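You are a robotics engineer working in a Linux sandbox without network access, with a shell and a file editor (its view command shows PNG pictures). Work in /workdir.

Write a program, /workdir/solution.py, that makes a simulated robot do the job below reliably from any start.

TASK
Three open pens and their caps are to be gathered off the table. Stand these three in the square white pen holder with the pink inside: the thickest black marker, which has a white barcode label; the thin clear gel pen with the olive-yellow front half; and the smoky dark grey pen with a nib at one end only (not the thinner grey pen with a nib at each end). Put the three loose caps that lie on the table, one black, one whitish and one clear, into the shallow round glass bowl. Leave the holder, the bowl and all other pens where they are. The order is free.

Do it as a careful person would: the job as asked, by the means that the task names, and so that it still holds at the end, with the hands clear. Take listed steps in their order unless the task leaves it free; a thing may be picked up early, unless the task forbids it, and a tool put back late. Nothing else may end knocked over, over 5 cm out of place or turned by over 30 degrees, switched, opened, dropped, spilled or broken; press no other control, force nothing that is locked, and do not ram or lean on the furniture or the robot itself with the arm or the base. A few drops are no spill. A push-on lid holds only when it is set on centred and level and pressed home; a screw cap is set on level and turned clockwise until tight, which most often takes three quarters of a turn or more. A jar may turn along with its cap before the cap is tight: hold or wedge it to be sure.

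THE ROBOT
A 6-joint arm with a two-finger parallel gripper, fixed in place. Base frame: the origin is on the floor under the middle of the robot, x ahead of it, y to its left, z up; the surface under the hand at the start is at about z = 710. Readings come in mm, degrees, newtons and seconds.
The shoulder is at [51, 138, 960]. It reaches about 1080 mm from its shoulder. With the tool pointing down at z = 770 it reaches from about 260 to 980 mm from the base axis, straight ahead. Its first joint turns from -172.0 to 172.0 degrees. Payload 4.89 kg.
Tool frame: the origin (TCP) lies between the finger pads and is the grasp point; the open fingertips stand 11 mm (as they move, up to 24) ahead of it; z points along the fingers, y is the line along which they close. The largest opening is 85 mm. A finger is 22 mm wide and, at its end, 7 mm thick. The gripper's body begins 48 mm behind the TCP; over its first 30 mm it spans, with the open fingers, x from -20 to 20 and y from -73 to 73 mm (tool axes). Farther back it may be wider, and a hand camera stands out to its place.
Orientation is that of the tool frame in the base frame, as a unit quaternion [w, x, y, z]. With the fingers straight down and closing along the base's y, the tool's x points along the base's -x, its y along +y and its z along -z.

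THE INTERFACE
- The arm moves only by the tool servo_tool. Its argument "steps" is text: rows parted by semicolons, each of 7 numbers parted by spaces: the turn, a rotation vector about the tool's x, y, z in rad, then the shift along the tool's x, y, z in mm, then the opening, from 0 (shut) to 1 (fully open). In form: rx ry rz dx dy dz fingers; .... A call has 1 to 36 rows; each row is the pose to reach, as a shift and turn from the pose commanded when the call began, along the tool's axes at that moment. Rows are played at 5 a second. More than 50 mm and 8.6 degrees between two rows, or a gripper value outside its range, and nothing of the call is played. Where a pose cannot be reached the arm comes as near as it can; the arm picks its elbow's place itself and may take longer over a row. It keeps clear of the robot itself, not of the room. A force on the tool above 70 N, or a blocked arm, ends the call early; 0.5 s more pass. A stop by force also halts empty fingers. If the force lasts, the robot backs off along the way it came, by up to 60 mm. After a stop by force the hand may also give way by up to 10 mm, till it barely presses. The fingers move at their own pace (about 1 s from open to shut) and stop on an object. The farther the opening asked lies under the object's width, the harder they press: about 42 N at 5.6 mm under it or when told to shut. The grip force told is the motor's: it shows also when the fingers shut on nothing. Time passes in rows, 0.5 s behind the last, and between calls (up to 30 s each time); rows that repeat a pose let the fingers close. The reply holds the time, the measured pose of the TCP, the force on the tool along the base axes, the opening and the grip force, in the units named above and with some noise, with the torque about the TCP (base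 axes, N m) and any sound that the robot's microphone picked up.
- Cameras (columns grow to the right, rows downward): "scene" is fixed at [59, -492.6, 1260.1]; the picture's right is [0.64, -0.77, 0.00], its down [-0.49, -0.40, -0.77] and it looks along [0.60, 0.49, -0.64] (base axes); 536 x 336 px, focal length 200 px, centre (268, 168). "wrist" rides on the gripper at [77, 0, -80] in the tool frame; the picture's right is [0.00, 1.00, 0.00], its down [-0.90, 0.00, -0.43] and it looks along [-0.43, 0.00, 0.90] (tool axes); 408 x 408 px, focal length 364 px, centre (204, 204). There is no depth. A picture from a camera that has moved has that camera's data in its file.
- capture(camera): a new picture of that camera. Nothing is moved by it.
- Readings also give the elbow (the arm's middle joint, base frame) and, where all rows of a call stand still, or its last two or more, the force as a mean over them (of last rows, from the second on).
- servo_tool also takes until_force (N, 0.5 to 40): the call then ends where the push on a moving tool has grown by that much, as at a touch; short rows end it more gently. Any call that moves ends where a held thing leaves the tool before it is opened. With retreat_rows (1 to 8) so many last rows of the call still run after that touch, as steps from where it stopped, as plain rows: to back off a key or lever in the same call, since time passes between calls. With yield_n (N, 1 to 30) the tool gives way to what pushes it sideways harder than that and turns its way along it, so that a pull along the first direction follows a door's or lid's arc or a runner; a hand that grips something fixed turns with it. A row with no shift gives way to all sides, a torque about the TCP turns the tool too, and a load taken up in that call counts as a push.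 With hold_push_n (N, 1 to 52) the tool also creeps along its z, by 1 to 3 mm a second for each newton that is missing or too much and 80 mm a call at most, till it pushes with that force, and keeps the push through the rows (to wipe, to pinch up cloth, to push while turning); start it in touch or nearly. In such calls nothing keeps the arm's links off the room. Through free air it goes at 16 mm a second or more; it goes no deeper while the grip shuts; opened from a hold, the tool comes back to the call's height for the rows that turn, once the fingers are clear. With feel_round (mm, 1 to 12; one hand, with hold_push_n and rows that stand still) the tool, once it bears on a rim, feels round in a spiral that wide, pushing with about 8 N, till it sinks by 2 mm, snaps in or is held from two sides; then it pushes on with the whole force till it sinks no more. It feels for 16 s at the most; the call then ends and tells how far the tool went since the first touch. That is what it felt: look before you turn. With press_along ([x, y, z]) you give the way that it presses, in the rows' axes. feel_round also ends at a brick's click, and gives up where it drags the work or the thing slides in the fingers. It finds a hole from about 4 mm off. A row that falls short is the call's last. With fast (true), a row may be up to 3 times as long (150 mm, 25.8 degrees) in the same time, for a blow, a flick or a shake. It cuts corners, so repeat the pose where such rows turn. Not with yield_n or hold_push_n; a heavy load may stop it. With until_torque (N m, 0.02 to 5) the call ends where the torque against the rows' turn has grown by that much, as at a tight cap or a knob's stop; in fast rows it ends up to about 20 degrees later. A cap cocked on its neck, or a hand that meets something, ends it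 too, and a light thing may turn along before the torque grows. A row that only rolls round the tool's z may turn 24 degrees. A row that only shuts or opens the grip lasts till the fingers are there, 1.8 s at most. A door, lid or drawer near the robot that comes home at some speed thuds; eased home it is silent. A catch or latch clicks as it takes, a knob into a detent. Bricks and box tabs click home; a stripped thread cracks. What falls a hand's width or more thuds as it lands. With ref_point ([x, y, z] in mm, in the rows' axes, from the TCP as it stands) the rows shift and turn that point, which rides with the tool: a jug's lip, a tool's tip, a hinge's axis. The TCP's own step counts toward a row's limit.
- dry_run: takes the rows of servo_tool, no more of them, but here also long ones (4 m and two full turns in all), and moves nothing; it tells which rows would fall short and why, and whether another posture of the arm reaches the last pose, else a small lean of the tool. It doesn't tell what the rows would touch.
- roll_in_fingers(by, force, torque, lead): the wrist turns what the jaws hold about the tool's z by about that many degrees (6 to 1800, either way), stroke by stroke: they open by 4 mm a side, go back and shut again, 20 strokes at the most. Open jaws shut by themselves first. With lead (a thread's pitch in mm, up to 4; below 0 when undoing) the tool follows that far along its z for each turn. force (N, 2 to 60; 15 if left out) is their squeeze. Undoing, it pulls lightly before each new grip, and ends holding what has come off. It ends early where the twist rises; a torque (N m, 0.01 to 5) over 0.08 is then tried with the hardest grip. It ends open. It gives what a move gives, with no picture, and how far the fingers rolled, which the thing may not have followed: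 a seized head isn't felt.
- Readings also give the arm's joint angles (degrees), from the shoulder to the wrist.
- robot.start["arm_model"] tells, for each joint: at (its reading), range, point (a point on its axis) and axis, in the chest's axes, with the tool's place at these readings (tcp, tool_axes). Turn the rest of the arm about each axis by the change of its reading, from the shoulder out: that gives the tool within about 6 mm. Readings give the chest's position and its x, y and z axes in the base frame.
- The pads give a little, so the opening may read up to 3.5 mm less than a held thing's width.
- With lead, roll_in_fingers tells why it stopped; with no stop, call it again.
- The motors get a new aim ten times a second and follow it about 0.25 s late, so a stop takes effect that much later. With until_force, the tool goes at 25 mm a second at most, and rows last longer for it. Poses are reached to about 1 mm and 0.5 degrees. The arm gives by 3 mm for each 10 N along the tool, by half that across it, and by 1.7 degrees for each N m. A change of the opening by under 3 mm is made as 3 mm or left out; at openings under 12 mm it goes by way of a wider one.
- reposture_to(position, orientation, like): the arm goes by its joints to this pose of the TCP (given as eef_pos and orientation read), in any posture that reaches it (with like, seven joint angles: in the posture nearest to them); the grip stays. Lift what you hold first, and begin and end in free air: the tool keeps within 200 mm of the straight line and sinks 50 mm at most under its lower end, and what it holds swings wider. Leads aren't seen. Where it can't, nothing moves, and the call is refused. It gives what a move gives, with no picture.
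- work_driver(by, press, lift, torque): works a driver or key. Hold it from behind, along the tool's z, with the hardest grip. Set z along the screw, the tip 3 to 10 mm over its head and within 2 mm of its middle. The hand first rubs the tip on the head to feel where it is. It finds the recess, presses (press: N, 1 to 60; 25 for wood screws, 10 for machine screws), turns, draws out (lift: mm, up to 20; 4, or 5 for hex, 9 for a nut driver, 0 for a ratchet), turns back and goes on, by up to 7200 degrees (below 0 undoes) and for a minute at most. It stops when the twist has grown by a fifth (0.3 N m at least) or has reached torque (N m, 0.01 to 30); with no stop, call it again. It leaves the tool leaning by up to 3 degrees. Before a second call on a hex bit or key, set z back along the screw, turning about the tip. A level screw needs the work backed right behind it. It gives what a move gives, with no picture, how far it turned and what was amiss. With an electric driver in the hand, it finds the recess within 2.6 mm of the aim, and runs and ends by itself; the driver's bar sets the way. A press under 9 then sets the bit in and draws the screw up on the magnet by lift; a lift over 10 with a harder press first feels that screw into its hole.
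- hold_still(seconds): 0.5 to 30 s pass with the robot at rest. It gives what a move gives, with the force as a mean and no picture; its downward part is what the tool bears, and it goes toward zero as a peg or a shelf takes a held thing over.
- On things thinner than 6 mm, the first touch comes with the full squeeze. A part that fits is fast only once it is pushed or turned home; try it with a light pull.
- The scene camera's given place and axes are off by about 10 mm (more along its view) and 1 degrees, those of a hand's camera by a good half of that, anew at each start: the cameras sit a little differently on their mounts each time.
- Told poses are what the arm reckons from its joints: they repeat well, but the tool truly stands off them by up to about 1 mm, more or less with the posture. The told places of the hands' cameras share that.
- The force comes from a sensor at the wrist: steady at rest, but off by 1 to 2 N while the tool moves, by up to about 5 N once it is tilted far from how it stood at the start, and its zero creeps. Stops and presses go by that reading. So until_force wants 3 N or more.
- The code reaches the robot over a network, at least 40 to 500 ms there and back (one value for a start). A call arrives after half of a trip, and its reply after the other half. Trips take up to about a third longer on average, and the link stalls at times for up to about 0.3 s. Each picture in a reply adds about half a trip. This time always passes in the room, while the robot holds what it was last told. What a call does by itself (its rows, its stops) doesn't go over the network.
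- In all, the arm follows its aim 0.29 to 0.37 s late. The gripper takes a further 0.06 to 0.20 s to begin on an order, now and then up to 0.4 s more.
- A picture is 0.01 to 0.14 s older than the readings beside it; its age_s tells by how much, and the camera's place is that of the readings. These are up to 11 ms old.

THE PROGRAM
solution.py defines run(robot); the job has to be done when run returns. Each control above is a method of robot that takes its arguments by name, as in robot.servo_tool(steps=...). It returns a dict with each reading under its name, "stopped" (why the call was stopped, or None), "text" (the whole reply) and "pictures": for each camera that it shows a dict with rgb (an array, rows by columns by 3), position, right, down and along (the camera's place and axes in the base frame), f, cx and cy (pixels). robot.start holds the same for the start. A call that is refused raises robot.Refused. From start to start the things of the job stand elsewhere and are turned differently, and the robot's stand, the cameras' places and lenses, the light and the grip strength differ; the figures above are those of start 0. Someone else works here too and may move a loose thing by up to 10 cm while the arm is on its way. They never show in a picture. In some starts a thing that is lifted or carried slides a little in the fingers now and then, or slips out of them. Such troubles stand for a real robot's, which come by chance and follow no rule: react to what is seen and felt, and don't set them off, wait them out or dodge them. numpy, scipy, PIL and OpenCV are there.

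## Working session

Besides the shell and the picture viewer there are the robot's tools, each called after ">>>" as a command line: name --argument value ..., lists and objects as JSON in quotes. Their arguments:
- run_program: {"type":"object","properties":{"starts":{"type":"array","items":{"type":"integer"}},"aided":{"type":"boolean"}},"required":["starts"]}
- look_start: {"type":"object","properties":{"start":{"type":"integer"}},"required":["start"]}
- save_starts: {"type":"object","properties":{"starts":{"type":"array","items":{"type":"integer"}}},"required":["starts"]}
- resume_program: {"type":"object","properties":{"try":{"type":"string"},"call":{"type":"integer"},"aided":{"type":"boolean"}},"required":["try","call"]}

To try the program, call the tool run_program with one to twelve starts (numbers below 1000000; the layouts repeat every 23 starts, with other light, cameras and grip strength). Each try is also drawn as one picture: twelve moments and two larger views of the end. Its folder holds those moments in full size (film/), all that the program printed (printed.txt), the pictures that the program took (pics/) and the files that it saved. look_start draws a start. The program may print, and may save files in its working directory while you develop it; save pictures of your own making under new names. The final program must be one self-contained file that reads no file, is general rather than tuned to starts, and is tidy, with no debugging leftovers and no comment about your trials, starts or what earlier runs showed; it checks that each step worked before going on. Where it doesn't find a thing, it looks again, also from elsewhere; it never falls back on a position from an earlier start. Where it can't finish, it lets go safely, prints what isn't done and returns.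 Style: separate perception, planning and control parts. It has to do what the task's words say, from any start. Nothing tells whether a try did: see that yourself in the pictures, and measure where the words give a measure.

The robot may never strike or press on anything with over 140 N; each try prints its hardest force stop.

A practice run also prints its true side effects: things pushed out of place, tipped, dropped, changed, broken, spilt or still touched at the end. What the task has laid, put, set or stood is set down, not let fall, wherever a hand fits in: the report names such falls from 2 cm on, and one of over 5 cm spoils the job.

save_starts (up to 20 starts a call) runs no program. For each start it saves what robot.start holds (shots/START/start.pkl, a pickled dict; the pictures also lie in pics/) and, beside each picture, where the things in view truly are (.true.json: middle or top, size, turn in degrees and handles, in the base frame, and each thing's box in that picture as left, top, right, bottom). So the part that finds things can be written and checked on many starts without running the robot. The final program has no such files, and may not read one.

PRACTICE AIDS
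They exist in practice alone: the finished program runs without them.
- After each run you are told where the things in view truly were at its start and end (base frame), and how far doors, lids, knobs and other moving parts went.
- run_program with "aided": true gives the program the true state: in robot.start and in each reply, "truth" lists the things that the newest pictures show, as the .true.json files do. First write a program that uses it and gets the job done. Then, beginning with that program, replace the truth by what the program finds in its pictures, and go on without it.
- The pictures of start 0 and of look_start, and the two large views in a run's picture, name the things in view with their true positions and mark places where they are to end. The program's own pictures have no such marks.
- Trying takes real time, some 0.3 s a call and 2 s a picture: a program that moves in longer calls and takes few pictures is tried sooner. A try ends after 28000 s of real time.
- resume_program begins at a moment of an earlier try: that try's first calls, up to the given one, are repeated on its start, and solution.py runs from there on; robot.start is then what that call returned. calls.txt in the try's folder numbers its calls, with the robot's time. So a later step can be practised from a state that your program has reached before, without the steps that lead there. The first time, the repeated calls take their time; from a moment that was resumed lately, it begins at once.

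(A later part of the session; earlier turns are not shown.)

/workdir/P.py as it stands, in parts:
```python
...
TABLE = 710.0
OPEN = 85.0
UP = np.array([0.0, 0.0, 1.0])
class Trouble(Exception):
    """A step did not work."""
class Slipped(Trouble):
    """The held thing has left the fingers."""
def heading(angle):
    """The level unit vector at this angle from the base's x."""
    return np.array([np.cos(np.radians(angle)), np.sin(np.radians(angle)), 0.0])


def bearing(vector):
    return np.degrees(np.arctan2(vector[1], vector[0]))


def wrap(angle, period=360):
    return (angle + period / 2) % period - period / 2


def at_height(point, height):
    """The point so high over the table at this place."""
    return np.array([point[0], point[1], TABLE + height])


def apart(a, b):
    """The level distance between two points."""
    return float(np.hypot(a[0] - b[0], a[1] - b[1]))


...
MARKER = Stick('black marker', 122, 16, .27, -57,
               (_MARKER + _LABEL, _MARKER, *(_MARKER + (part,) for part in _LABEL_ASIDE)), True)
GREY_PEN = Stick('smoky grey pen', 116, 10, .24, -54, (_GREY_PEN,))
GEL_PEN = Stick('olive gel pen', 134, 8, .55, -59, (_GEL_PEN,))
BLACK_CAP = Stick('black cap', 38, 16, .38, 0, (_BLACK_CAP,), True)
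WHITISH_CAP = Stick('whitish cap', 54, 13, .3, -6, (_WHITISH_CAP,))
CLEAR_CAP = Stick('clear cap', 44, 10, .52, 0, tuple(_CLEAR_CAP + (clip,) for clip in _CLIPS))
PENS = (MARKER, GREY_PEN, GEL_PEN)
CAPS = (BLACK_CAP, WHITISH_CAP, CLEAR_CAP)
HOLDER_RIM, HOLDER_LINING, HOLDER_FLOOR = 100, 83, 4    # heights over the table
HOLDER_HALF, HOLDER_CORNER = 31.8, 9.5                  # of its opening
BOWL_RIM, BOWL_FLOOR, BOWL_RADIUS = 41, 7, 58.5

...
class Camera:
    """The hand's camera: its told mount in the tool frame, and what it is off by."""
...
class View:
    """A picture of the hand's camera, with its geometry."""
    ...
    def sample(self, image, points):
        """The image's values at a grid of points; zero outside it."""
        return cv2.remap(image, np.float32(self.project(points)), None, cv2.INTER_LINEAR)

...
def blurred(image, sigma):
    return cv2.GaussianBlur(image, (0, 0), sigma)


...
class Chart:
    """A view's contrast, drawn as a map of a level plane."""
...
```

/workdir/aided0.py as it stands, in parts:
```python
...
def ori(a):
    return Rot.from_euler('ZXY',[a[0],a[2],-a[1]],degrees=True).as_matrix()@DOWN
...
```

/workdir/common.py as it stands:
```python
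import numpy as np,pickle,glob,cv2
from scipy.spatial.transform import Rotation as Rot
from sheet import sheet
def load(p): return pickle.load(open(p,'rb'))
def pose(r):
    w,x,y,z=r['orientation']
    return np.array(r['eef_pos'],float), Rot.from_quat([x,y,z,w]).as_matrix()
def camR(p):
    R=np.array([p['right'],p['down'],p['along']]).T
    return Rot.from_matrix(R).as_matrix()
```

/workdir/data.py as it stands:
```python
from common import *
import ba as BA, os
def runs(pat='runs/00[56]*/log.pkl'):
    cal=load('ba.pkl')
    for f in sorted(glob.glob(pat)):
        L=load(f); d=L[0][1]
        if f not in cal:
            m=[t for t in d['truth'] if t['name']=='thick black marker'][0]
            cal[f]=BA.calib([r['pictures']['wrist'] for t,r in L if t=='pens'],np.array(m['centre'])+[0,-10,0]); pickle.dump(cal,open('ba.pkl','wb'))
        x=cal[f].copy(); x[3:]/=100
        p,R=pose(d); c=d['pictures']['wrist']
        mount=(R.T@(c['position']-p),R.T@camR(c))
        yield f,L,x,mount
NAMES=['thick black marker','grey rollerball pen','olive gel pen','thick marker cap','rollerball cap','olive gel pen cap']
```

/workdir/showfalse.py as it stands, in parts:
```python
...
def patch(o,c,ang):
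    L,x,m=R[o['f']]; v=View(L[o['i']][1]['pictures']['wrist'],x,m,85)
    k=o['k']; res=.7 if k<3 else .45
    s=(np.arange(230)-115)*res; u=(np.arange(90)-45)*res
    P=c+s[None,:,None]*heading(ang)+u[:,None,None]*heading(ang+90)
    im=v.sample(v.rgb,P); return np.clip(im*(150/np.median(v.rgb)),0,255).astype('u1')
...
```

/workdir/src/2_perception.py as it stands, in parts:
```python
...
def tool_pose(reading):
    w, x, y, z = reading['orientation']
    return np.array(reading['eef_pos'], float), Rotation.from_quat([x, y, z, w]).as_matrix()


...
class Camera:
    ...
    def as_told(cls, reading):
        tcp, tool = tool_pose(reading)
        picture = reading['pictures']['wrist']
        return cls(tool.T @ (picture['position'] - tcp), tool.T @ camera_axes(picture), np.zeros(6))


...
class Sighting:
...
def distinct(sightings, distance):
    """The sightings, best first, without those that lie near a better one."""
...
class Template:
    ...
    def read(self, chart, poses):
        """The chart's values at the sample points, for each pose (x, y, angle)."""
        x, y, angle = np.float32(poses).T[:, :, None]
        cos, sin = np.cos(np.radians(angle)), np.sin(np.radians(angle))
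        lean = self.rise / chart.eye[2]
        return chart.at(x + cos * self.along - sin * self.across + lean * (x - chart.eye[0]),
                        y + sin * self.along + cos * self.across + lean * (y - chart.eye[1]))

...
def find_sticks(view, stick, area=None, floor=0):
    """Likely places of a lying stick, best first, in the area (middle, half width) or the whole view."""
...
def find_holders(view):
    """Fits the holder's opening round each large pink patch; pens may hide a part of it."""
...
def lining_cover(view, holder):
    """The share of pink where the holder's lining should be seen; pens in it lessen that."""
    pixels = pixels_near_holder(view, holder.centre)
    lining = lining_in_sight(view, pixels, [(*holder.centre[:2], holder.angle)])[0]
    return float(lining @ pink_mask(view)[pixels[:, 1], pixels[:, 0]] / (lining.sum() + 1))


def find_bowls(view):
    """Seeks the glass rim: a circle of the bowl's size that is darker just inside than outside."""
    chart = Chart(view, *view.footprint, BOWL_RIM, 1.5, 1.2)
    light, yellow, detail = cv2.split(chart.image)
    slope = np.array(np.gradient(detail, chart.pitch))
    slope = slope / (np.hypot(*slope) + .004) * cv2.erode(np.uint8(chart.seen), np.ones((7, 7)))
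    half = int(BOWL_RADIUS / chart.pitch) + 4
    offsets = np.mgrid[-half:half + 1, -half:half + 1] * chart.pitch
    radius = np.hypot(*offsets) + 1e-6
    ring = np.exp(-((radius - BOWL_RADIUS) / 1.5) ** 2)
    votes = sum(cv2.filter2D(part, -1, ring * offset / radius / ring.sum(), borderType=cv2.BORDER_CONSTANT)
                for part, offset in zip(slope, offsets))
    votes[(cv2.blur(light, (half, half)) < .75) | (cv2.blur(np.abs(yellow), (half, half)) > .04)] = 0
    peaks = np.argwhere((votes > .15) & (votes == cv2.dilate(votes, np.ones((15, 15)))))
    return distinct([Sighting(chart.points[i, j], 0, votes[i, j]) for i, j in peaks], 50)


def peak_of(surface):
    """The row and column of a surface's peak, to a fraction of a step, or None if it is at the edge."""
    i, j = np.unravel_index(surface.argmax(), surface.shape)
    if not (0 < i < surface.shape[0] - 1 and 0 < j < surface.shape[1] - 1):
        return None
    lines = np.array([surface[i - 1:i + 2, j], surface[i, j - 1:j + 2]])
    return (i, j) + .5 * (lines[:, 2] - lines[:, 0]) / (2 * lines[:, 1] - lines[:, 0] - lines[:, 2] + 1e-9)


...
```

```bash
cd /workdir && cat > sweepbowl.py <<'EOF'
from data import *
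import P,itertools
np.set_printoptions(linewidth=200,precision=2,suppress=True)
V=[]
for f,L,x,mount in runs():
    T={t['name']:t for _,r in L for t in r['truth']}
    cam=P.Camera(*mount,x); c=np.r_[T['frosted glass bowl']['centre'][:2],751]
    for g,r in L:
        if g not in('survey','bowl','caps','cap','holder'): continue
        v=P.View(r['pictures']['wrist'],cam)
        vis=v.sample(v.unhidden,c+np.array([[P.heading(a)*62 for a in range(0,360,20)]])).mean()
        ch=P.Chart(v,*v.footprint,41,1.5,1.); ch.points=ch.points[0,0].copy()
        V.append((ch,c,vis))
def votes(ch,mode,sat,R,w,sig):
    light,yellow,_=cv2.split(ch.image); light=np.clip(light,.6,1.1)
    ok=cv2.erode(np.uint8(ch.seen),np.ones((7,7)))
    half=44; off=np.mgrid[-half:half+1,-half:half+1]*1.5; rad=np.hypot(*off)+1e-6; ring=np.exp(-((rad-R)/w)**2); ring/=ring.sum(); n=off/rad
    F=lambda a,k:cv2.filter2D(np.float32(a*ok),-1,k,borderType=cv2.BORDER_CONSTANT)
    if mode=='edge':
        d=light-P.blurred(light,sig/1.5); s=np.array(np.gradient(d,1.5)); s/=np.hypot(*s)+sat
        out=F(s[0],ring*n[0])+F(s[1],ring*n[1])
    else:
        s=np.array(np.gradient(P.blurred(light,sig/1.5),1.5)); a,b=np.gradient(s[0],1.5); c=np.gradient(s[1],1.5,axis=1)
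        m=np.sqrt(a*a+2*b*b+c*c)+sat
        out=F(a/m,ring*n[0]**2)+2*F(b/m,ring*n[0]*n[1])+F(c/m,ring*n[1]**2)
    out[(cv2.blur(light,(half,half))<.8)|(cv2.blur(np.abs(yellow),(half,half))>.04)]=0
    return out
for p in [('edge',s,R,w,g) for s in(.004,.01) for R in (58.5,59.5) for w in (1.,) for g in (2,4)]+[('ridge',s,R,w,g) for s in(.001,.004) for R in (56,57) for w in (1.,) for g in (.5,1.5)]:
    t,f,e=[],[],[]
    for ch,c,vis in V:
        o=votes(ch,*p); ij=np.mgrid[:o.shape[0],:o.shape[1]]*1.5+(ch.points-c)[:2,None,None]; d=np.hypot(*ij)
        if vis==1 and (d<12).any(): k=np.argmax(np.where(d<12,o,-1)); t.append(o.ravel()[k]); e.append(d.ravel()[k])
        f.append(o[d>60].max())
    print(p,np.sort(t)[:3],np.median(t).round(2),np.sort(f)[::-1][:3],np.median(e).round(1),np.max(e).round(1))
EOF
export OMP_NUM_THREADS=1 OPENBLAS_NUM_THREADS=1; python3 sweepbowl.py
```

```text
('edge', 0.004, 58.5, 1.0, 2) [0.33 0.37 0.4 ] 0.49 [0.24 0.23 0.23] 2.5 4.3
('edge', 0.004, 58.5, 1.0, 4) [0.42 0.43 0.5 ] 0.64 [0.34 0.34 0.33] 2.5 4.3
('edge', 0.004, 59.5, 1.0, 2) [0.36 0.44 0.45] 0.56 [0.21 0.21 0.2 ] 3.0 4.4
('edge', 0.004, 59.5, 1.0, 4) [0.49 0.62 0.63] 0.74 [0.32 0.31 0.31] 3.0 4.9
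('edge', 0.01, 58.5, 1.0, 2) [0.28 0.3  0.32] 0.39 [0.17 0.17 0.16] 2.5 4.3
('edge', 0.01, 58.5, 1.0, 4) [0.36 0.37 0.43] 0.54 [0.26 0.25 0.25] 2.3 4.3
('edge', 0.01, 59.5, 1.0, 2) [0.29 0.36 0.37] 0.44 [0.16 0.15 0.15] 3.0 4.4
('edge', 0.01, 59.5, 1.0, 4) [0.41 0.51 0.53] 0.62 [0.24 0.24 0.24] 3.0 4.9
('ridge', 0.001, 56, 1.0, 0.5) [0.48 0.52 0.52] 0.58 [0.31 0.26 0.26] 2.2 7.8
('ridge', 0.001, 56, 1.0, 1.5) [0.61 0.7  0.7 ] 0.77 [0.32 0.31 0.31] 2.5 7.4
('ridge', 0.001, 57, 1.0, 0.5) [0.53 0.54 0.55] 0.68 [0.32 0.28 0.27] 2.5 4.3
('ridge', 0.001, 57, 1.0, 1.5) [0.71 0.76 0.77] 0.82 [0.33 0.32 0.31] 2.7 4.5
('ridge', 0.004, 56, 1.0, 0.5) [0.43 0.44 0.45] 0.5 [0.21 0.2  0.19] 1.9 7.8
('ridge', 0.004, 56, 1.0, 1.5) [0.46 0.53 0.53] 0.59 [0.24 0.22 0.21] 2.6 7.4
('ridge', 0.004, 57, 1.0, 0.5) [0.47 0.47 0.5 ] 0.57 [0.21 0.2  0.2 ] 2.3 4.3
('ridge', 0.004, 57, 1.0, 1.5) [0.53 0.56 0.57] 0.62 [0.23 0.21 0.21] 2.6 4.5
```

```bash
cd /workdir && python3 - <<'EOF'
s=open('src/2_perception.py').read()
a=s.index('def find_bowls'); b=s.index('def peak_of')
s=s[:a]+'''def find_bowls(view):
    """Seeks the glass rim: a thin dark circle of the bowl's size round a light, colourless patch."""
    chart = Chart(view, *view.footprint, BOWL_RIM, 1.5, 1)
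    light, yellow = np.clip(chart.image[..., 0], .6, 1.1), np.abs(chart.image[..., 1])
    curvature = np.array([np.gradient(slope) for slope in np.gradient(blurred(light, 1))])
    curvature /= np.linalg.norm(curvature, axis=(0, 1)) + .002
    curvature *= cv2.erode(np.uint8(chart.seen), np.ones((7, 7)))
    half = int(BOWL_RADIUS / chart.pitch) + 4
    offsets = np.mgrid[-half:half + 1, -half:half + 1] * chart.pitch
    ring = np.exp(-(np.hypot(*offsets) - BOWL_RADIUS) ** 2)
    ring /= ring.sum() * BOWL_RADIUS ** 2
    votes = sum(cv2.filter2D(curvature[i, j], -1, ring * offsets[i] * offsets[j], borderType=cv2.BORDER_CONSTANT)
                for i in (0, 1) for j in (0, 1))
    votes[(cv2.blur(light, (half, half)) < .7) | (cv2.blur(yellow, (half, half)) > .04)] = 0
    peaks = np.argwhere((votes > .25) & (votes == cv2.dilate(votes, np.ones((15, 15)))))
    return distinct([Sighting(chart.points[i, j], 0, votes[i, j]) for i, j in peaks], 50)


'''+s[b:]
open('src/2_perception.py','w').write(s)
s=open('src/1_head.py').read()
s=s.replace("41, 7, 58.5","41, 7, 57")
open('src/1_head.py','w').write(s)
EOF
cd src && cat > 3_planning.py <<'EOF'
# ======================================================================================
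# Planning
# ======================================================================================

FINGERTIP = np.array([0, 0, 24.2])          # of the shut fingers, in the tool frame
FINGER_HEEL = np.array([-11, 0, 24.2])      # the tip's corner that is lowest over a lying pen
FINGER_TOE = np.array([11, 0, 24.2])        # its other corner, the lowest when the pen stands
PEN_TILT = 25           # a pen is taken with the hand tilted so far towards its nib
HIGH, LOW = 165, 55     # carrying heights: over a filled holder, and over all else
WRIST_RANGE = 172

# Where each pen's nib stands and where it crosses the rim: ahead and left of the holder's middle.
PEN_PLACES = {MARKER: ((8, 8), (20, 20)), GREY_PEN: ((10, -10), (22, -22)), GEL_PEN: ((-8, 0), (-24, 0))}
CAP_PLACES = {BLACK_CAP: (-22, -14), WHITISH_CAP: (2, 16), CLEAR_CAP: (22, -14)}
# What is varied when a step has to be tried again.
GRIP_SHIFTS = (0, 6, 0, 14, 3, 10)
PLACE_SHIFTS = ((0, 0), (-8, -8), (-8, 8), (8, 0))


@dataclass(frozen=True)
class Pose:
    """Puts `anchor`, a point of the tool frame, at `point`.

    With all angles zero the fingers point down and close along the base's y. Pitch swings
    them ahead, roll swings them to the left, and yaw turns all that about the vertical.
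    """
    point: np.ndarray
    yaw: float
    pitch: float = 0.0
    roll: float = 0.0
    anchor: np.ndarray = (0.0, 0.0, 0.0)

    @property
    def axes(self):
        turn = Rotation.from_euler('ZXY', [self.yaw, self.roll, -self.pitch], degrees=True)
        return turn.as_matrix() * (-1, 1, -1)

    def place_of(self, anchor):
        return self.point + self.axes @ np.subtract(anchor, self.anchor)

    def anchored(self, anchor):
        return replace(self, point=self.place_of(anchor), anchor=anchor)

    def shifted(self, shift):
        return replace(self, point=self.point + shift)

    def raised_to(self, height):
        return replace(self, point=at_height(self.point, height))

    @property
    def height(self):
        return self.point[2] - TABLE


def base_turn(point):
    """About how far the first joint is turned when the hand is over this point."""
    arm = np.subtract(point[:2], (60, 0))
    return bearing(arm) - np.degrees(np.arcsin(min(133 / np.linalg.norm(arm), 1)))


def wrist_yaw(yaw, point, period=360):
    """The equivalent yaw that twists the wrist least over this point, kept within its range."""
    return base_turn(point) + np.clip(wrap(yaw - base_turn(point), period), -WRIST_RANGE, WRIST_RANGE)


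def viewpoint(camera, target, distance, yaw, pitch=0):
    """Puts the target in the middle of the picture."""
    return Pose(target, yaw, pitch, 0, camera.place + distance * camera.axes[:, 2])


def survey_viewpoints(camera, sweep):
    """Views that cover the reach ahead and to the right; odd sweeps look between and beyond them."""
    rings = (((480, (20, -22, -64)), (800, (-59, -27, 5))),
             ((420, (50, 0, -45, -90)), (660, (-80, -43, -10, 25)), (900, (-10, -40))))[sweep % 2]
    targets = [at_height(radius * heading(angle), 0) for radius, angles in rings for angle in angles]
    distance, twist = ((480, 0), (400, -25))[sweep % 2]
    return [viewpoint(camera, target, distance, bearing(target) + twist, -10) for target in targets]


def calibration_viewpoints(camera, centre):
    """Views from all sides, of differing tilt, distance and aim."""
    views = ((260, 15, 0, 45), (260, 15, 0, -45), (290, 95, 10, 35), (330, -40, -15, -45),
             (270, -90, 5, 35), (260, -160, -25, -35))
    turn = base_turn(centre)
    return [viewpoint(camera, at_height(centre + aside * heading(turn + yaw + 90), 0), distance, turn + yaw, pitch)
            for distance, yaw, pitch, aside in views]


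def grasp_pose(stick, sighting, attempt=0):
    """The pose with the fingertips on the table on either side of the stick."""
    shift = GRIP_SHIFTS[attempt % len(GRIP_SHIFTS)] * (1 if stick in PENS else -.5)
    point = at_height(sighting.centre + (stick.grip_at + shift) * heading(sighting.angle), 0)
    if stick in PENS:
        return Pose(point, wrist_yaw(sighting.angle + 180, point), -PEN_TILT, 0, FINGER_HEEL)
    return Pose(point, wrist_yaw(sighting.angle, point, 180), 0, 0, FINGERTIP)


def grasp_opening(stick):
    return stick.width + (4.5 if stick in PENS else 8)


def grasp_height(stick):
    """How far over the table the fingertips shut; a thick pen is taken above its neighbours."""
    return 2.2 if stick is MARKER else .8


@dataclass(frozen=True)
class Hold:
    """How a stick lies in the fingers: its middle and its axis in the tool frame."""
    stick: Stick
    centre: np.ndarray
    axis: np.ndarray

    @classmethod
    def from_grasp(cls, stick, sighting, pose):
        """The jaws bring the stick into their middle plane as they shut."""
        centre = pose.axes.T @ (sighting.centre - pose.place_of((0, 0, 0))) * (1, 0, 1)
        axis = pose.axes.T @ heading(sighting.angle) * (1, 0, 1)
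        return cls(stick, centre, axis / np.linalg.norm(axis))

    @property
    def nib(self):
        return self.centre + self.axis * self.stick.length / 2


def carrying_height(start, end, holder):
    """Low, unless the way passes near the holder."""
    way = np.linspace(start, end, 20)
    return HIGH if min(apart(point, holder.centre) for point in way) < 170 else LOW


def holder_facing(holder):
    """The yaw that is square to the holder's side and nearest to straight out from the robot."""
    outward = bearing(holder.centre)
    return outward + wrap(holder.angle - outward, 90)


def standing_pose(hold, holder, yaw, attempt):
    """The nib on the holder's floor, with the pen leaning almost against the rim."""
    foot, crossing = np.array(PEN_PLACES[hold.stick], float)
    foot = foot + PLACE_SHIFTS[attempt]
    ahead, left = np.degrees(np.arctan((crossing - foot) / (HOLDER_RIM - HOLDER_FLOOR)))
    point = at_height(holder.centre + foot[0] * heading(yaw) + foot[1] * heading(yaw + 90), HOLDER_FLOOR)
    return Pose(point, yaw, bearing(hold.axis[[2, 0]]) - ahead, -left, hold.nib)


def laying_pose(hold, bowl, yaw, attempt):
    """The fingertips on the bowl's floor, with the cap at a place of its own."""
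    ahead, left = np.add(CAP_PLACES[hold.stick], PLACE_SHIFTS[attempt])
    point = at_height(bowl.centre + ahead * heading(yaw) + left * heading(yaw + 90), BOWL_FLOOR)
    return Pose(point, yaw, 0, 0, FINGERTIP + (hold.centre[0], 0, 0))


def path(start, end, step, eased):
    """Poses from start to end, going round the robot's axis rather than across it."""
    def coordinates(pose):
        return np.array([np.hypot(*pose.point[:2]), bearing(pose.point), pose.point[2],
                         pose.yaw, pose.pitch, pose.roll])

    first = coordinates(start.anchored(end.anchor))
    change = coordinates(end) - first
    turn = np.abs(change[3:]).sum()
    arc = np.radians(abs(change[1])) * max(first[0], first[0] + change[0])
    length = np.linalg.norm([change[0], arc, change[2]]) + np.radians(turn) * np.linalg.norm(end.anchor)
    count = int(np.ceil((1.5 if eased else 1) * max(length / step, turn / 8, 1)))
    shares = np.linspace(0, 1, count + 1)[1:]
    if eased:
        shares = shares ** 2 * (3 - 2 * shares)
    return [Pose(radius * heading(angle) + z * UP, yaw, pitch, roll, end.anchor)
            for radius, angle, z, yaw, pitch, roll in first + shares[:, None] * change]


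EOF
cat > 4_control.py <<'EOF'
# ======================================================================================
# Control
# ======================================================================================

class Arm:
    """Moves the hand and keeps watch on what it holds."""
    ROWS_PER_CALL = 36
    TOUCH = 3.5     # N

    def __init__(self, robot):
        self.robot = robot
        self.reading = robot.start
        self.opening = OPEN
        self.held_gap = None

    @property
    def gap(self):
        return self.reading['finger_gap']

    @property
    def pose(self):
        tcp, axes = tool_pose(self.reading)
        yaw, roll, tilt = Rotation.from_matrix(axes * (-1, 1, -1)).as_euler('ZXY', degrees=True)
        joints = self.reading['joint angles']
        by_joints = joints[0] - joints[-1]
        return Pose(tcp, by_joints + wrap(yaw - by_joints), -tilt, roll)

    def picture(self):
        return self.robot.capture(camera='wrist')['pictures']['wrist']

    def _play(self, poses, start, **options):
        """Plays one call's rows; `start` is the pose that they are counted from."""
        rows = [(*Rotation.from_matrix(start.axes.T @ pose.axes).as_rotvec(),
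                 *start.axes.T @ (pose.place_of((0, 0, 0)) - start.place_of((0, 0, 0))), self.opening / OPEN)
                for pose in poses]
        steps = '; '.join(' '.join(f'{value:.5f}' for value in row) for row in rows)
        self.reading = self.robot.servo_tool(steps=steps, **options)
        if self.held_gap is not None and self.gap < self.held_gap / 2:
            self.held_gap = None
            raise Slipped('it slipped out of the fingers')

    def _follow(self, poses, **options):
        """Goes through the poses; tells why it stopped short, if it did."""
        start = self.pose
        for first in range(0, len(poses), self.ROWS_PER_CALL):
            part = poses[first:first + self.ROWS_PER_CALL]
            self._play(part, start, **options)
            if self.reading['stopped']:
                return self.reading['stopped']
            start = part[-1]
        return None

    def move(self, goal, step=40, opening=None):
        """A free move, ending at rest."""
        if opening is not None:
            self.opening = opening
        stopped = self._follow(path(self.pose, goal, step, True) + [goal] * 2)
        if stopped:
            raise Trouble(f'a move was stopped ({stopped})')
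        if np.linalg.norm(self.pose.point - goal.place_of((0, 0, 0))) > 6:
            raise Trouble('a pose is out of reach')

    def travel(self, goal, opening=None):
        """A move that first rises clear of everything and comes down only over the goal."""
        here, there = self.pose.anchored(FINGERTIP), goal.anchored(FINGERTIP)
        if apart(here.point, there.point) > 60 or abs(here.yaw - there.yaw) > 30:
            if here.height < HIGH - 30:
                self.move(here.raised_to(HIGH))
            if there.height < HIGH - 30:
                self.move(there.raised_to(HIGH), opening=opening)
        self.move(there, opening=opening)

    def feel(self, goal, step=2):
        """Moves slowly until something is touched; tells whether it was."""
        return bool(self._follow(path(self.pose, goal, step, False) + [goal], until_force=self.TOUCH))

    def set_fingers(self, opening):
        self.opening = opening
        self._play([self.pose] * 2, self.pose)

    def grip(self, width):
        """Shuts the fingers; tells whether they hold a thing of about this width."""
        self.set_fingers(0)
        if -3.5 < self.gap - width < 3.5:
            self.held_gap = self.gap
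        return self.held_gap is not None

    def release(self, room=5):
        self.held_gap = None
        self.set_fingers(min(self.gap + room, OPEN))


EOF
cat > 5_job.py <<'EOF'
# ======================================================================================
# The job
# ======================================================================================

class Scout:
    """Moves the camera about to find things."""

    def __init__(self, arm):
        self.arm = arm
        self.camera = Camera.as_told(arm.reading)
        self.overview = []
        self.sweeps = 0

    def look(self):
        return View(self.arm.picture(), self.camera, self.arm.gap)

    def look_from(self, pose):
        self.arm.travel(pose, opening=OPEN if self.arm.held_gap is None else None)
        return self.look()

    def look_at(self, target, distance, yaw=None, pitch=0):
        yaw = base_turn(target) if yaw is None else yaw
        return self.look_from(viewpoint(self.camera, target, distance, yaw, pitch))

    def survey(self):
        self.overview = [self.look_from(pose) for pose in survey_viewpoints(self.camera, self.sweeps)]
        self.sweeps += 1
        return self.overview

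    def calibrate(self):
        """Corrects the camera's mount by looking at the pens from all sides."""
        for _ in range(2):
            pens = [s for view in self.survey() for pen in (GREY_PEN, GEL_PEN) for s in find_sticks(view, pen)]
            for pen in distinct(pens, 80)[:2]:
                views = [self.look_from(pose) for pose in calibration_viewpoints(self.camera, pen.centre)]
                camera = calibrate(views, pen.centre)
                if camera:
                    self.camera = camera
                    self.overview = [View(view.picture, camera) for view in self.overview]
                    return
        raise Trouble('the camera could not be calibrated')

    def search(self, name, find, confirm, last_seen=None):
        """Follows up leads: from around the last known place, from the last survey, then from new ones."""
        def around(place):
            return [self.look_at(at_height(place, 0), 430, base_turn(place) + twist, -10) for twist in (35, -35)]

        def sources():
            place = last_seen
            if place is None:
                yield self.overview
                place = next((lead.centre for lead in leads), None)
            if place is not None:
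                yield around(place)
            yield self.survey()
            yield self.survey()

        leads = []
        for views in sources():
            leads = distinct([s for view in views for s in find(view) if 300 < apart(s.centre, (0, 0)) < 1080], 30)
            for lead in leads[:3]:
                found = confirm(lead) if lead.score > leads[0].score / 2 else None
                if found:
                    return found
        raise Trouble(f'the {name} was not found')

    def find_stick(self, stick, last_seen=None):
        def confirm(lead):
            for _ in range(2):
                view = self.look_at(lead.centre, 280, grasp_pose(stick, lead).yaw, -5)
                best = best_of(find_sticks(view, stick), stick.sure / 2)
                if best is None or best.score > stick.sure:
                    return best
                lead = best
            return None

        return self.search(stick.name, lambda view: find_sticks(view, stick), confirm, last_seen)

    def find_holder(self, last_seen=None):
        return self.search('holder', find_holders, self.check_holder, last_seen)

    def check_holder(self, holder):
        """Looks into the holder past whatever is in the hand, from the robot's side."""
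        yaw = holder_facing(holder)
        aim = holder.centre - 30 * heading(yaw) + 45 * heading(yaw + 90)
        return best_of(find_holders(self.look_at(aim, 230, yaw, -8)), .7)

    def find_bowl(self, last_seen=None):
        return self.search('bowl', find_bowls, self.check_bowl, last_seen)

    def check_bowl(self, bowl):
        """Looks at the bowl over the fingertips, from the side that the hand comes from."""
        yaw = wrist_yaw(bearing(bowl.centre - self.arm.pose.point), bowl.centre)
        pose = Pose(at_height(bowl.centre - 70 * heading(yaw), HIGH - 25), yaw, 0, 0, FINGERTIP)
        return best_of(find_bowls(self.look_from(pose)), .45)


def best_of(sightings, least):
    return sightings[0] if sightings and sightings[0].score > least else None


class Job:
    ATTEMPTS = 6

    def __init__(self, robot):
        self.arm = Arm(robot)
        self.scout = Scout(self.arm)
        self.holder = self.bowl = None
        self.holder_yaw = self.bowl_yaw = None
        self.last_seen = {}
        self.done = set()

    def run(self):
        self.scout.calibrate()
        self.holder = self.scout.find_holder()
        self.bowl = self.scout.find_bowl()
        for stick in PENS + CAPS:
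            self.gather(stick)

    def gather(self, stick):
        for attempt in range(self.ATTEMPTS):
            try:
                sighting = self.scout.find_stick(stick, self.last_seen.get(stick))
                self.last_seen[stick] = sighting.centre
                hold = self.pick(stick, sighting, attempt)
                if stick in PENS:
                    self.stand(hold)
                else:
                    self.lay(hold)
                self.done.add(stick)
                return
            except Trouble as trouble:
                print(f'{stick.name}: {trouble}')
                if isinstance(trouble, Slipped):
                    self.last_seen[stick] = self.arm.pose.point
                self.free_hand()

    def hover(self, stick, sighting, attempt):
        """Brings the open hand over the stick until a fresh picture shows it in the right place."""
        for _ in range(3):
            pose = grasp_pose(stick, sighting, attempt).raised_to(65)
            view = self.scout.look_from(pose)
            seen = best_of(find_sticks(view, stick, (sighting.centre, stick.length / 2 + 50)), .8 * stick.sure)
            if seen is None:
                raise Trouble('it is no longer where it was')
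            settled = apart(seen.centre, sighting.centre) < 6 and abs(wrap(seen.angle - sighting.angle, 180)) < 10
            sighting = seen
            if settled:
                return sighting
        raise Trouble('it could not be placed exactly')

    def pick(self, stick, sighting, attempt):
        sighting = self.hover(stick, sighting, attempt)
        grasp = grasp_pose(stick, sighting, attempt)
        self.arm.move(grasp.raised_to(24), step=8, opening=grasp_opening(stick))
        self.arm.move(grasp.raised_to(22))
        self.arm.feel(grasp.raised_to(-4))
        touch = self.arm.pose.anchored(grasp.anchor)
        if touch.height > 3 + attempt:
            raise Trouble('the fingers came down on something')
        self.arm.move(grasp.raised_to(touch.height + grasp_height(stick) * (touch.height < 3)))
        if not self.arm.grip(stick.width):
            raise Trouble('the fingers did not get it')
        hold = Hold.from_grasp(stick, sighting, self.arm.pose)
        self.arm.move(grasp.raised_to(LOW), step=12)
        return hold

    def stand(self, hold):
        """Stands the held pen in the holder, nib down."""
        self.holder = self.scout.check_holder(self.holder) or self.scout.find_holder(self.holder.centre)
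        if self.holder_yaw is None:
            self.holder_yaw = holder_facing(self.holder)
        yaw = self.holder_yaw + wrap(self.holder.angle - self.holder_yaw, 90)
        for attempt in range(len(PLACE_SHIFTS)):
            goal = standing_pose(hold, self.holder, yaw, attempt)
            goal = goal.shifted(UP * max(HOLDER_RIM + 2 - goal.anchored(FINGER_TOE).height, -3))
            self.arm.move(goal.raised_to(HIGH - 15), step=25)
            self.arm.feel(goal.raised_to(45), step=5)
            cover = lining_cover(self.scout.look(), self.holder)
            print('cover', cover)
            self.arm.feel(goal, step=3)
            if self.arm.pose.anchored(hold.nib).height < HOLDER_FLOOR + 18:
                break
        else:
            raise Trouble('it would not go into the holder')
        self.arm.release()
        here = self.arm.pose
        self.arm.move(here.shifted(-45 * here.axes[:, 2] + 10 * UP), step=8)
        self.arm.move(self.arm.pose.anchored(FINGERTIP).raised_to(HIGH + 20))
        view = self.scout.look_at(self.holder.centre, 260, yaw, -15)
        holder = best_of(find_holders(view), .5)
        print('after', holder, holder and lining_cover(view, holder))

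    def lay(self, hold):
        """Lays the held cap in the bowl."""
        self.bowl = self.scout.check_bowl(self.bowl) or self.scout.find_bowl(self.bowl.centre)
        if self.bowl_yaw is None:
            self.bowl_yaw = wrist_yaw(self.arm.pose.yaw, self.bowl.centre, 180)
        self.arm.move(self.arm.pose.anchored(FINGERTIP).raised_to(LOW + 15))
        for attempt in range(len(PLACE_SHIFTS)):
            goal = laying_pose(hold, self.bowl, self.bowl_yaw, attempt)
            self.arm.move(goal.raised_to(LOW), step=25)
            self.arm.feel(goal.raised_to(-2), step=3)
            if self.arm.pose.anchored(FINGERTIP).height < BOWL_FLOOR + 16:
                break
        else:
            raise Trouble('it would not go into the bowl')
        self.arm.release()
        self.arm.move(self.arm.pose.anchored(FINGERTIP).raised_to(LOW + 15), step=12)
        view = self.scout.look_at(at_height(self.bowl.centre, 0), 260, self.bowl_yaw, 0)
        print('after', [(s.score, apart(s.centre, self.bowl.centre)) for s in find_sticks(view, hold.stick, (self.bowl.centre, 80), BOWL_FLOOR)[:2]])

    def free_hand(self):
        """Sets down what is held where it came from, and lifts the hand."""
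        self.arm.release()
        self.arm.move(self.arm.pose.anchored(FINGERTIP).raised_to(HIGH), step=15)


def run(robot):
    job = Job(robot)
    try:
        job.run()
    except Trouble as trouble:
        print(trouble)
    missing = [stick.name for stick in PENS + CAPS if stick not in job.done]
    print('Not done: ' + ', '.join(missing) if missing else 'All pens are in the holder and all caps in the bowl.')
EOF
cat > shim.py <<'EOF'


# ---- development shim ----
import pickle as _pk, sys as _sys, time as _time, traceback as _tb
_run = run
_LOG = []
_OUT = open('dev.txt', 'w')
_print = print
def print(*a):
    _print(*a, file=_OUT); _OUT.flush()
    if isinstance(a[0], str) and (':' in a[0] or a[0].startswith('All')): _print(*a)
def _who():
    f = _sys._getframe(2); n = []
    while f and f.f_code.co_name != 'run':
        n.append(f.f_code.co_name); f = f.f_back
    return '/'.join(x for x in n[::-1] if x[0] not in '_<')
class _Spy:
    def __init__(s, robot): s.r = robot; s.start = robot.start; s.Refused = robot.Refused; s.n = 0; s.T = {}; s.last = robot.start
    def servo_tool(s, **k):
        r = s.r.servo_tool(**k); s.n += 1; s.last = r
        _print(s.n, _who(), r['time_s'], r['eef_pos'], r['finger_gap'], r['ft_force'], r['joint angles'][-1], (r['stopped'] or '')[:150], file=_OUT)
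        return r
    def capture(s, **k):
        r = s.r.capture(**k); s.n += 1
        _LOG.append((_who(), dict(r, n=s.n, last={k: v for k, v in s.last.items() if k != 'pictures'})))
        _print(s.n, _who(), 'PIC', len(_LOG) - 1, file=_OUT)
        for t in r.get('truth', []):
            now = (t['centre'], t.get('yaw'), t.get('tilt'))
            if s.T.get(t['name']) != now: _print('   truth', t['name'], now, file=_OUT)
            s.T[t['name']] = now
        return r
    def __getattr__(s, k): return getattr(s.r, k)
def _wrap(name):
    f = globals()[name]
    def g(view, *a, **k):
        out = f(view, *a, **k)
        _print('   ', name, a[0].name if a else '', [(np.round(s.centre[:2], 1).tolist(), round(float(s.angle), 1), round(float(s.score), 2)) for s in out[:2]], file=_OUT)
        return out
    globals()[name] = g
for _n in ('find_sticks', 'find_holders', 'find_bowls'): _wrap(_n)
_cal = calibrate
def calibrate(v, c):
    cam = _cal(v, c); _print('    calibrated', cam and (cam.error * [1, 1, 1, 57.3, 57.3, 57.3]).round(2), file=_OUT)
    _pk.dump(cam and (cam.place, cam.axes, cam.error), open('cam.pkl', 'wb')); return cam
def run(robot):
    t = _time.process_time()
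    try: _run(_Spy(robot))
    except Exception: _tb.print_exc(file=_OUT); _print(_tb.format_exc()[-600:])
    finally:
        _print('cpu', round(_time.process_time() - t), file=_OUT); _OUT.close(); _pk.dump(_LOG, open('log.pkl', 'wb'))
EOF
cat > ../build.sh <<'EOF'
#!/bin/bash
cd /workdir; cat src/[1-5]_*.py > P.py
if [ "$1" = final ]; then cp P.py solution.py; else cat P.py src/shim.py > solution.py; fi
python3 -c "import P"
EOF
chmod +x ../build.sh; ../build.sh; cd ..; export OMP_NUM_THREADS=1 OPENBLAS_NUM_THREADS=1; python3 evalhb.py | tail -3
python3 - <<'EOF'
import sys; sys.path.insert(0,'/workdir')
import P,numpy as np
from aided0 import ori
print(np.abs(P.Pose(np.zeros(3),30,20,10).axes-ori((30,20,10))).max(), P.Pose(np.zeros(3),0,0,10).axes[:,2],P.Pose(np.zeros(3),0,10,0).axes[:,2])
s=P.Sighting(np.array([600,0,718.]),3,1); g=P.grasp_pose(P.MARKER,s); h=P.Hold.from_grasp(P.MARKER,s,g); print(g,h)
for pen in P.PENS:
  g=P.grasp_pose(pen,s); h=P.Hold.from_grasp(pen,P.Sighting(np.array([600,0,710+pen.width/2]),3,1),g.raised_to(1)); st=P.standing_pose(h,P.Sighting(np.array([850,0,810.]),0,1),0,0); print(st, st.axes@h.axis, st.anchored(P.FINGER_TOE).point)
EOF
```

```text
0 14 [0.42 0.69 0.78 0.79 0.8  0.83] [0.83 0.51 2.54 0.  ] [5.38 6.31 0.  ]
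1 8 [0.65 0.69 0.7  0.73 0.8  0.81] [ 0.76 -0.95  3.07  0.  ] [2.07 4.3  0.  ]
false [0.38 0.38 0.37 0.36 0.35 0.34 0.33 0.33]
0.0 [-0.          0.17364818 -0.98480775] [ 0.17364818  0.         -0.98480775]
Pose(point=array([543.07811652,  -2.98314951, 710.        ]), yaw=np.float64(-177.0), pitch=-25, roll=0, anchor=array([-11. ,   0. ,  24.2])) Hold(stick=Stick(name='black marker', length=122, width=16, sure=0.27, grip_at=-57, looks=(((26.5, 35, -8, 8, 0.2, 0.12, 0), (-61, -52, -8, 8, 0.24, 0.14, -0.01), (-52.5, 26.5, -8, 8, 0.18, 0.12, 0), (35, 45, -6, 6, 0.17, 0.1, 0), (45, 53, -4, 4, 0.2, 0.12, 0), (53, 60, -1.5, 1.5, 0.25, 0.15, 0), (-52.5, 26.5, -6.5, 6.5, 1.15, 0.3, -0.02), (-45, -23, -4, 4, 0.65, 0.2, -0.02), (-15, -9, -3, 3, 0.6, 0.3, -0.01), (14, 25, -6.5, 0, 1.2, 0.3, 0.18)), ((26.5, 35, -8, 8, 0.2, 0.12, 0), (-61, -52, -8, 8, 0.24, 0.14, -0.01), (-52.5, 26.5, -8, 8, 0.18, 0.12, 0), (35, 45, -6, 6, 0.17, 0.1, 0), (45, 53, -4, 4, 0.2, 0.12, 0), (53, 60, -1.5, 1.5, 0.25, 0.15, 0)), ((26.5, 35, -8, 8, 0.2, 0.12, 0), (-61, -52, -8, 8, 0.24, 0.14, -0.01), (-52.5, 26.5, -8, 8, 0.18, 0.12, 0), (35, 45, -6, 6, 0.17, 0.1, 0), (45, 53, -4, 4, 0.2, 0.12, 0), (53, 60, -1.5, 1.5, 0.25, 0.15, 0), (-52.5, 26.5, -2, 7.5, 1, 0.3, -0.02)), ((26.5, 35, -8, 8, 0.2, 0.12, 0), (-61, -52, -8, 8, 0.24, 0.14, -0.01), (-52.5, 26.5, -8, 8, 0.18, 0.12, 0), (35, 45, -6, 6, 0.17, 0.1, 0), (45, 53, -4, 4, 0.2, 0.12, 0), (53, 60, -1.5, 1.5, 0.25, 0.15, 0), (-52.5, 26.5, -7.5, 2, 1, 0.3, -0.02)), ((26.5, 35, -8, 8, 0.2, 0.12, 0), (-61, -52, -8, 8, 0.24, 0.14, -0.01), (-52.5, 26.5, -8, 8, 0.18, 0.12, 0), (35, 45, -6, 6, 0.17, 0.1, 0), (45, 53, -4, 4, 0.2, 0.12, 0), (53, 60, -1.5, 1.5, 0.25, 0.15, 0), (-52.5, 26.5, 4, 8, 0.8, 0.3, -0.02)), ((26.5, 35, -8, 8, 0.2, 0.12, 0), (-61, -52, -8, 8, 0.24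, 0.14, -0.01), (-52.5, 26.5, -8, 8, 0.18, 0.12, 0), (35, 45, -6, 6, 0.17, 0.1, 0), (45, 53, -4, 4, 0.2, 0.12, 0), (53, 60, -1.5, 1.5, 0.25, 0.15, 0), (-52.5, 26.5, -8, -4, 0.8, 0.3, -0.02))), opaque=True), centre=array([44.04048996,  0.        , 41.03877862]), axis=array([ 0.90630779, -0.        ,  0.42261826]))
Pose(point=array([858.,   8., 714.]), yaw=0, pitch=np.float64(57.874983651098205), roll=np.float64(-7.125016348901798), anchor=array([98.9026467 ,  0.        , 67.72480038])) [-0.12403473 -0.12307692 -0.98461538] [867.88313908  20.10442202 810.83537615]
Pose(point=array([860., -10., 714.]), yaw=0, pitch=np.float64(57.874983651098205), roll=np.float64(7.125016348901798), anchor=array([92.1969452 ,  0.        , 67.90801417])) [-0.12403473  0.12307692 -0.98461538] [866.16209704 -21.41211433 805.29691461]
Pose(point=array([842.,   0., 714.]), yaw=0, pitch=np.float64(74.46232220802561), roll=np.float64(-0.0), anchor=array([104.46263595,  -0.        ,  74.73097762])) [ 0.16439899  0.         -0.98639392] [818.3517253    0.         817.58283218]
```

>>> run_program --starts '[0]' --aided true

```text
start 0: the program ran to its end; ended at 1103 s after 492 calls; force stops 0; side effects: rollerball/cap on the floor; olive pen/cap on the floor; big marker/cap was dropped, not set down; rollerball/cap was dropped, not set down; olive pen/cap was dropped, not set down; picture: runs/007_start0/film.png
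truly, at the start (base frame, mm): thick black marker middle [582.0, -97.0, 718.0], turned -97.0 degrees; pen holder middle [857.0, -121.0, 761.0], turned 6.0 degrees; thick marker cap middle [592.0, -388.0, 717.0], turned -125.0 degrees; frosted glass bowl middle [262.0, -325.0, 730.0], turned 160.0 degrees; grey rollerball pen middle [584.0, -35.0, 715.0], turned -92.0 degrees; rollerball cap middle [554.0, -392.0, 715.0], turned 12.0 degrees; olive gel pen middle [583.0, -71.0, 714.0], turned -94.0 degrees; sponge middle [520.0, 240.0, 726.0]; dried-out brown marker middle [637.0, 296.0, 717.0], turned -90.0 degrees
truly, at the end (base frame, mm): pen holder middle [859.0, -118.0, 761.0], turned 10.0 degrees; thick marker cap middle [-64.0, -192.0, 54.0], turned 78.0 degrees; frosted glass bowl middle [262.0, -325.0, 730.0], turned 160.0 degrees; grey rollerball pen middle [584.0, -35.0, 715.0], turned -92.0 degrees; rollerball cap middle [118.0, -221.0, 5.0], turned -79.0 degrees
truly, parts that move: broad pen nib turns from 0 (shut) to 2 (open) degrees: 0 at the start, 0 to 0 on the way, 0 at the end; album cover turns from 0 (shut) to 178 (open) degrees: -0 at the start, -0 to -0 on the way, -0 at the end; second album page turns from 0 (shut) to 156 (open) degrees: -0 at the start, -0 to -0 on the way, -0 at the end; third album page turns from 0 (shut) to 152 (open) degrees: -0 at the start, -0 to -0 on the way, -0 at the end; left table drawer slides from 0 (shut) to 280 (open) mm: -0 at the start, -0 to -0 on the way, -0 at the end; pen button slides from 0 (shut) to 5 (open) mm: -0 at the start, -0 to -0 on the way, -0 at the end
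smoky grey pen: a pose is out of reach
smoky grey pen: a pose is out of reach
smoky grey pen: a pose is out of reach
smoky grey pen: a pose is out of reach
smoky grey pen: a pose is out of reach
smoky grey pen: a pose is out of reach
black cap: a pose is out of reach
black cap: a pose is out of reach
black cap: a pose is out of reach
black cap: a pose is out of reach
black cap: a pose is out of reach
black cap: a pose is out of reach
whitish cap: a pose is out of reach
whitish cap: a pose is out of reach
whitish cap: a pose is out of reach
whitish cap: a pose is out of reach
whitish cap: a pose is out of reach
whitish cap: a pose is out of reach
clear cap: a pose is out of reach
clear cap: a pose is out of reach
clear cap: a pose is out of reach
clear cap: a pose is out of reach
clear cap: a pose is out of reach
clear cap: a pose is out of reach
Not done: smoky grey pen, black cap, whitish cap, clear cap
```

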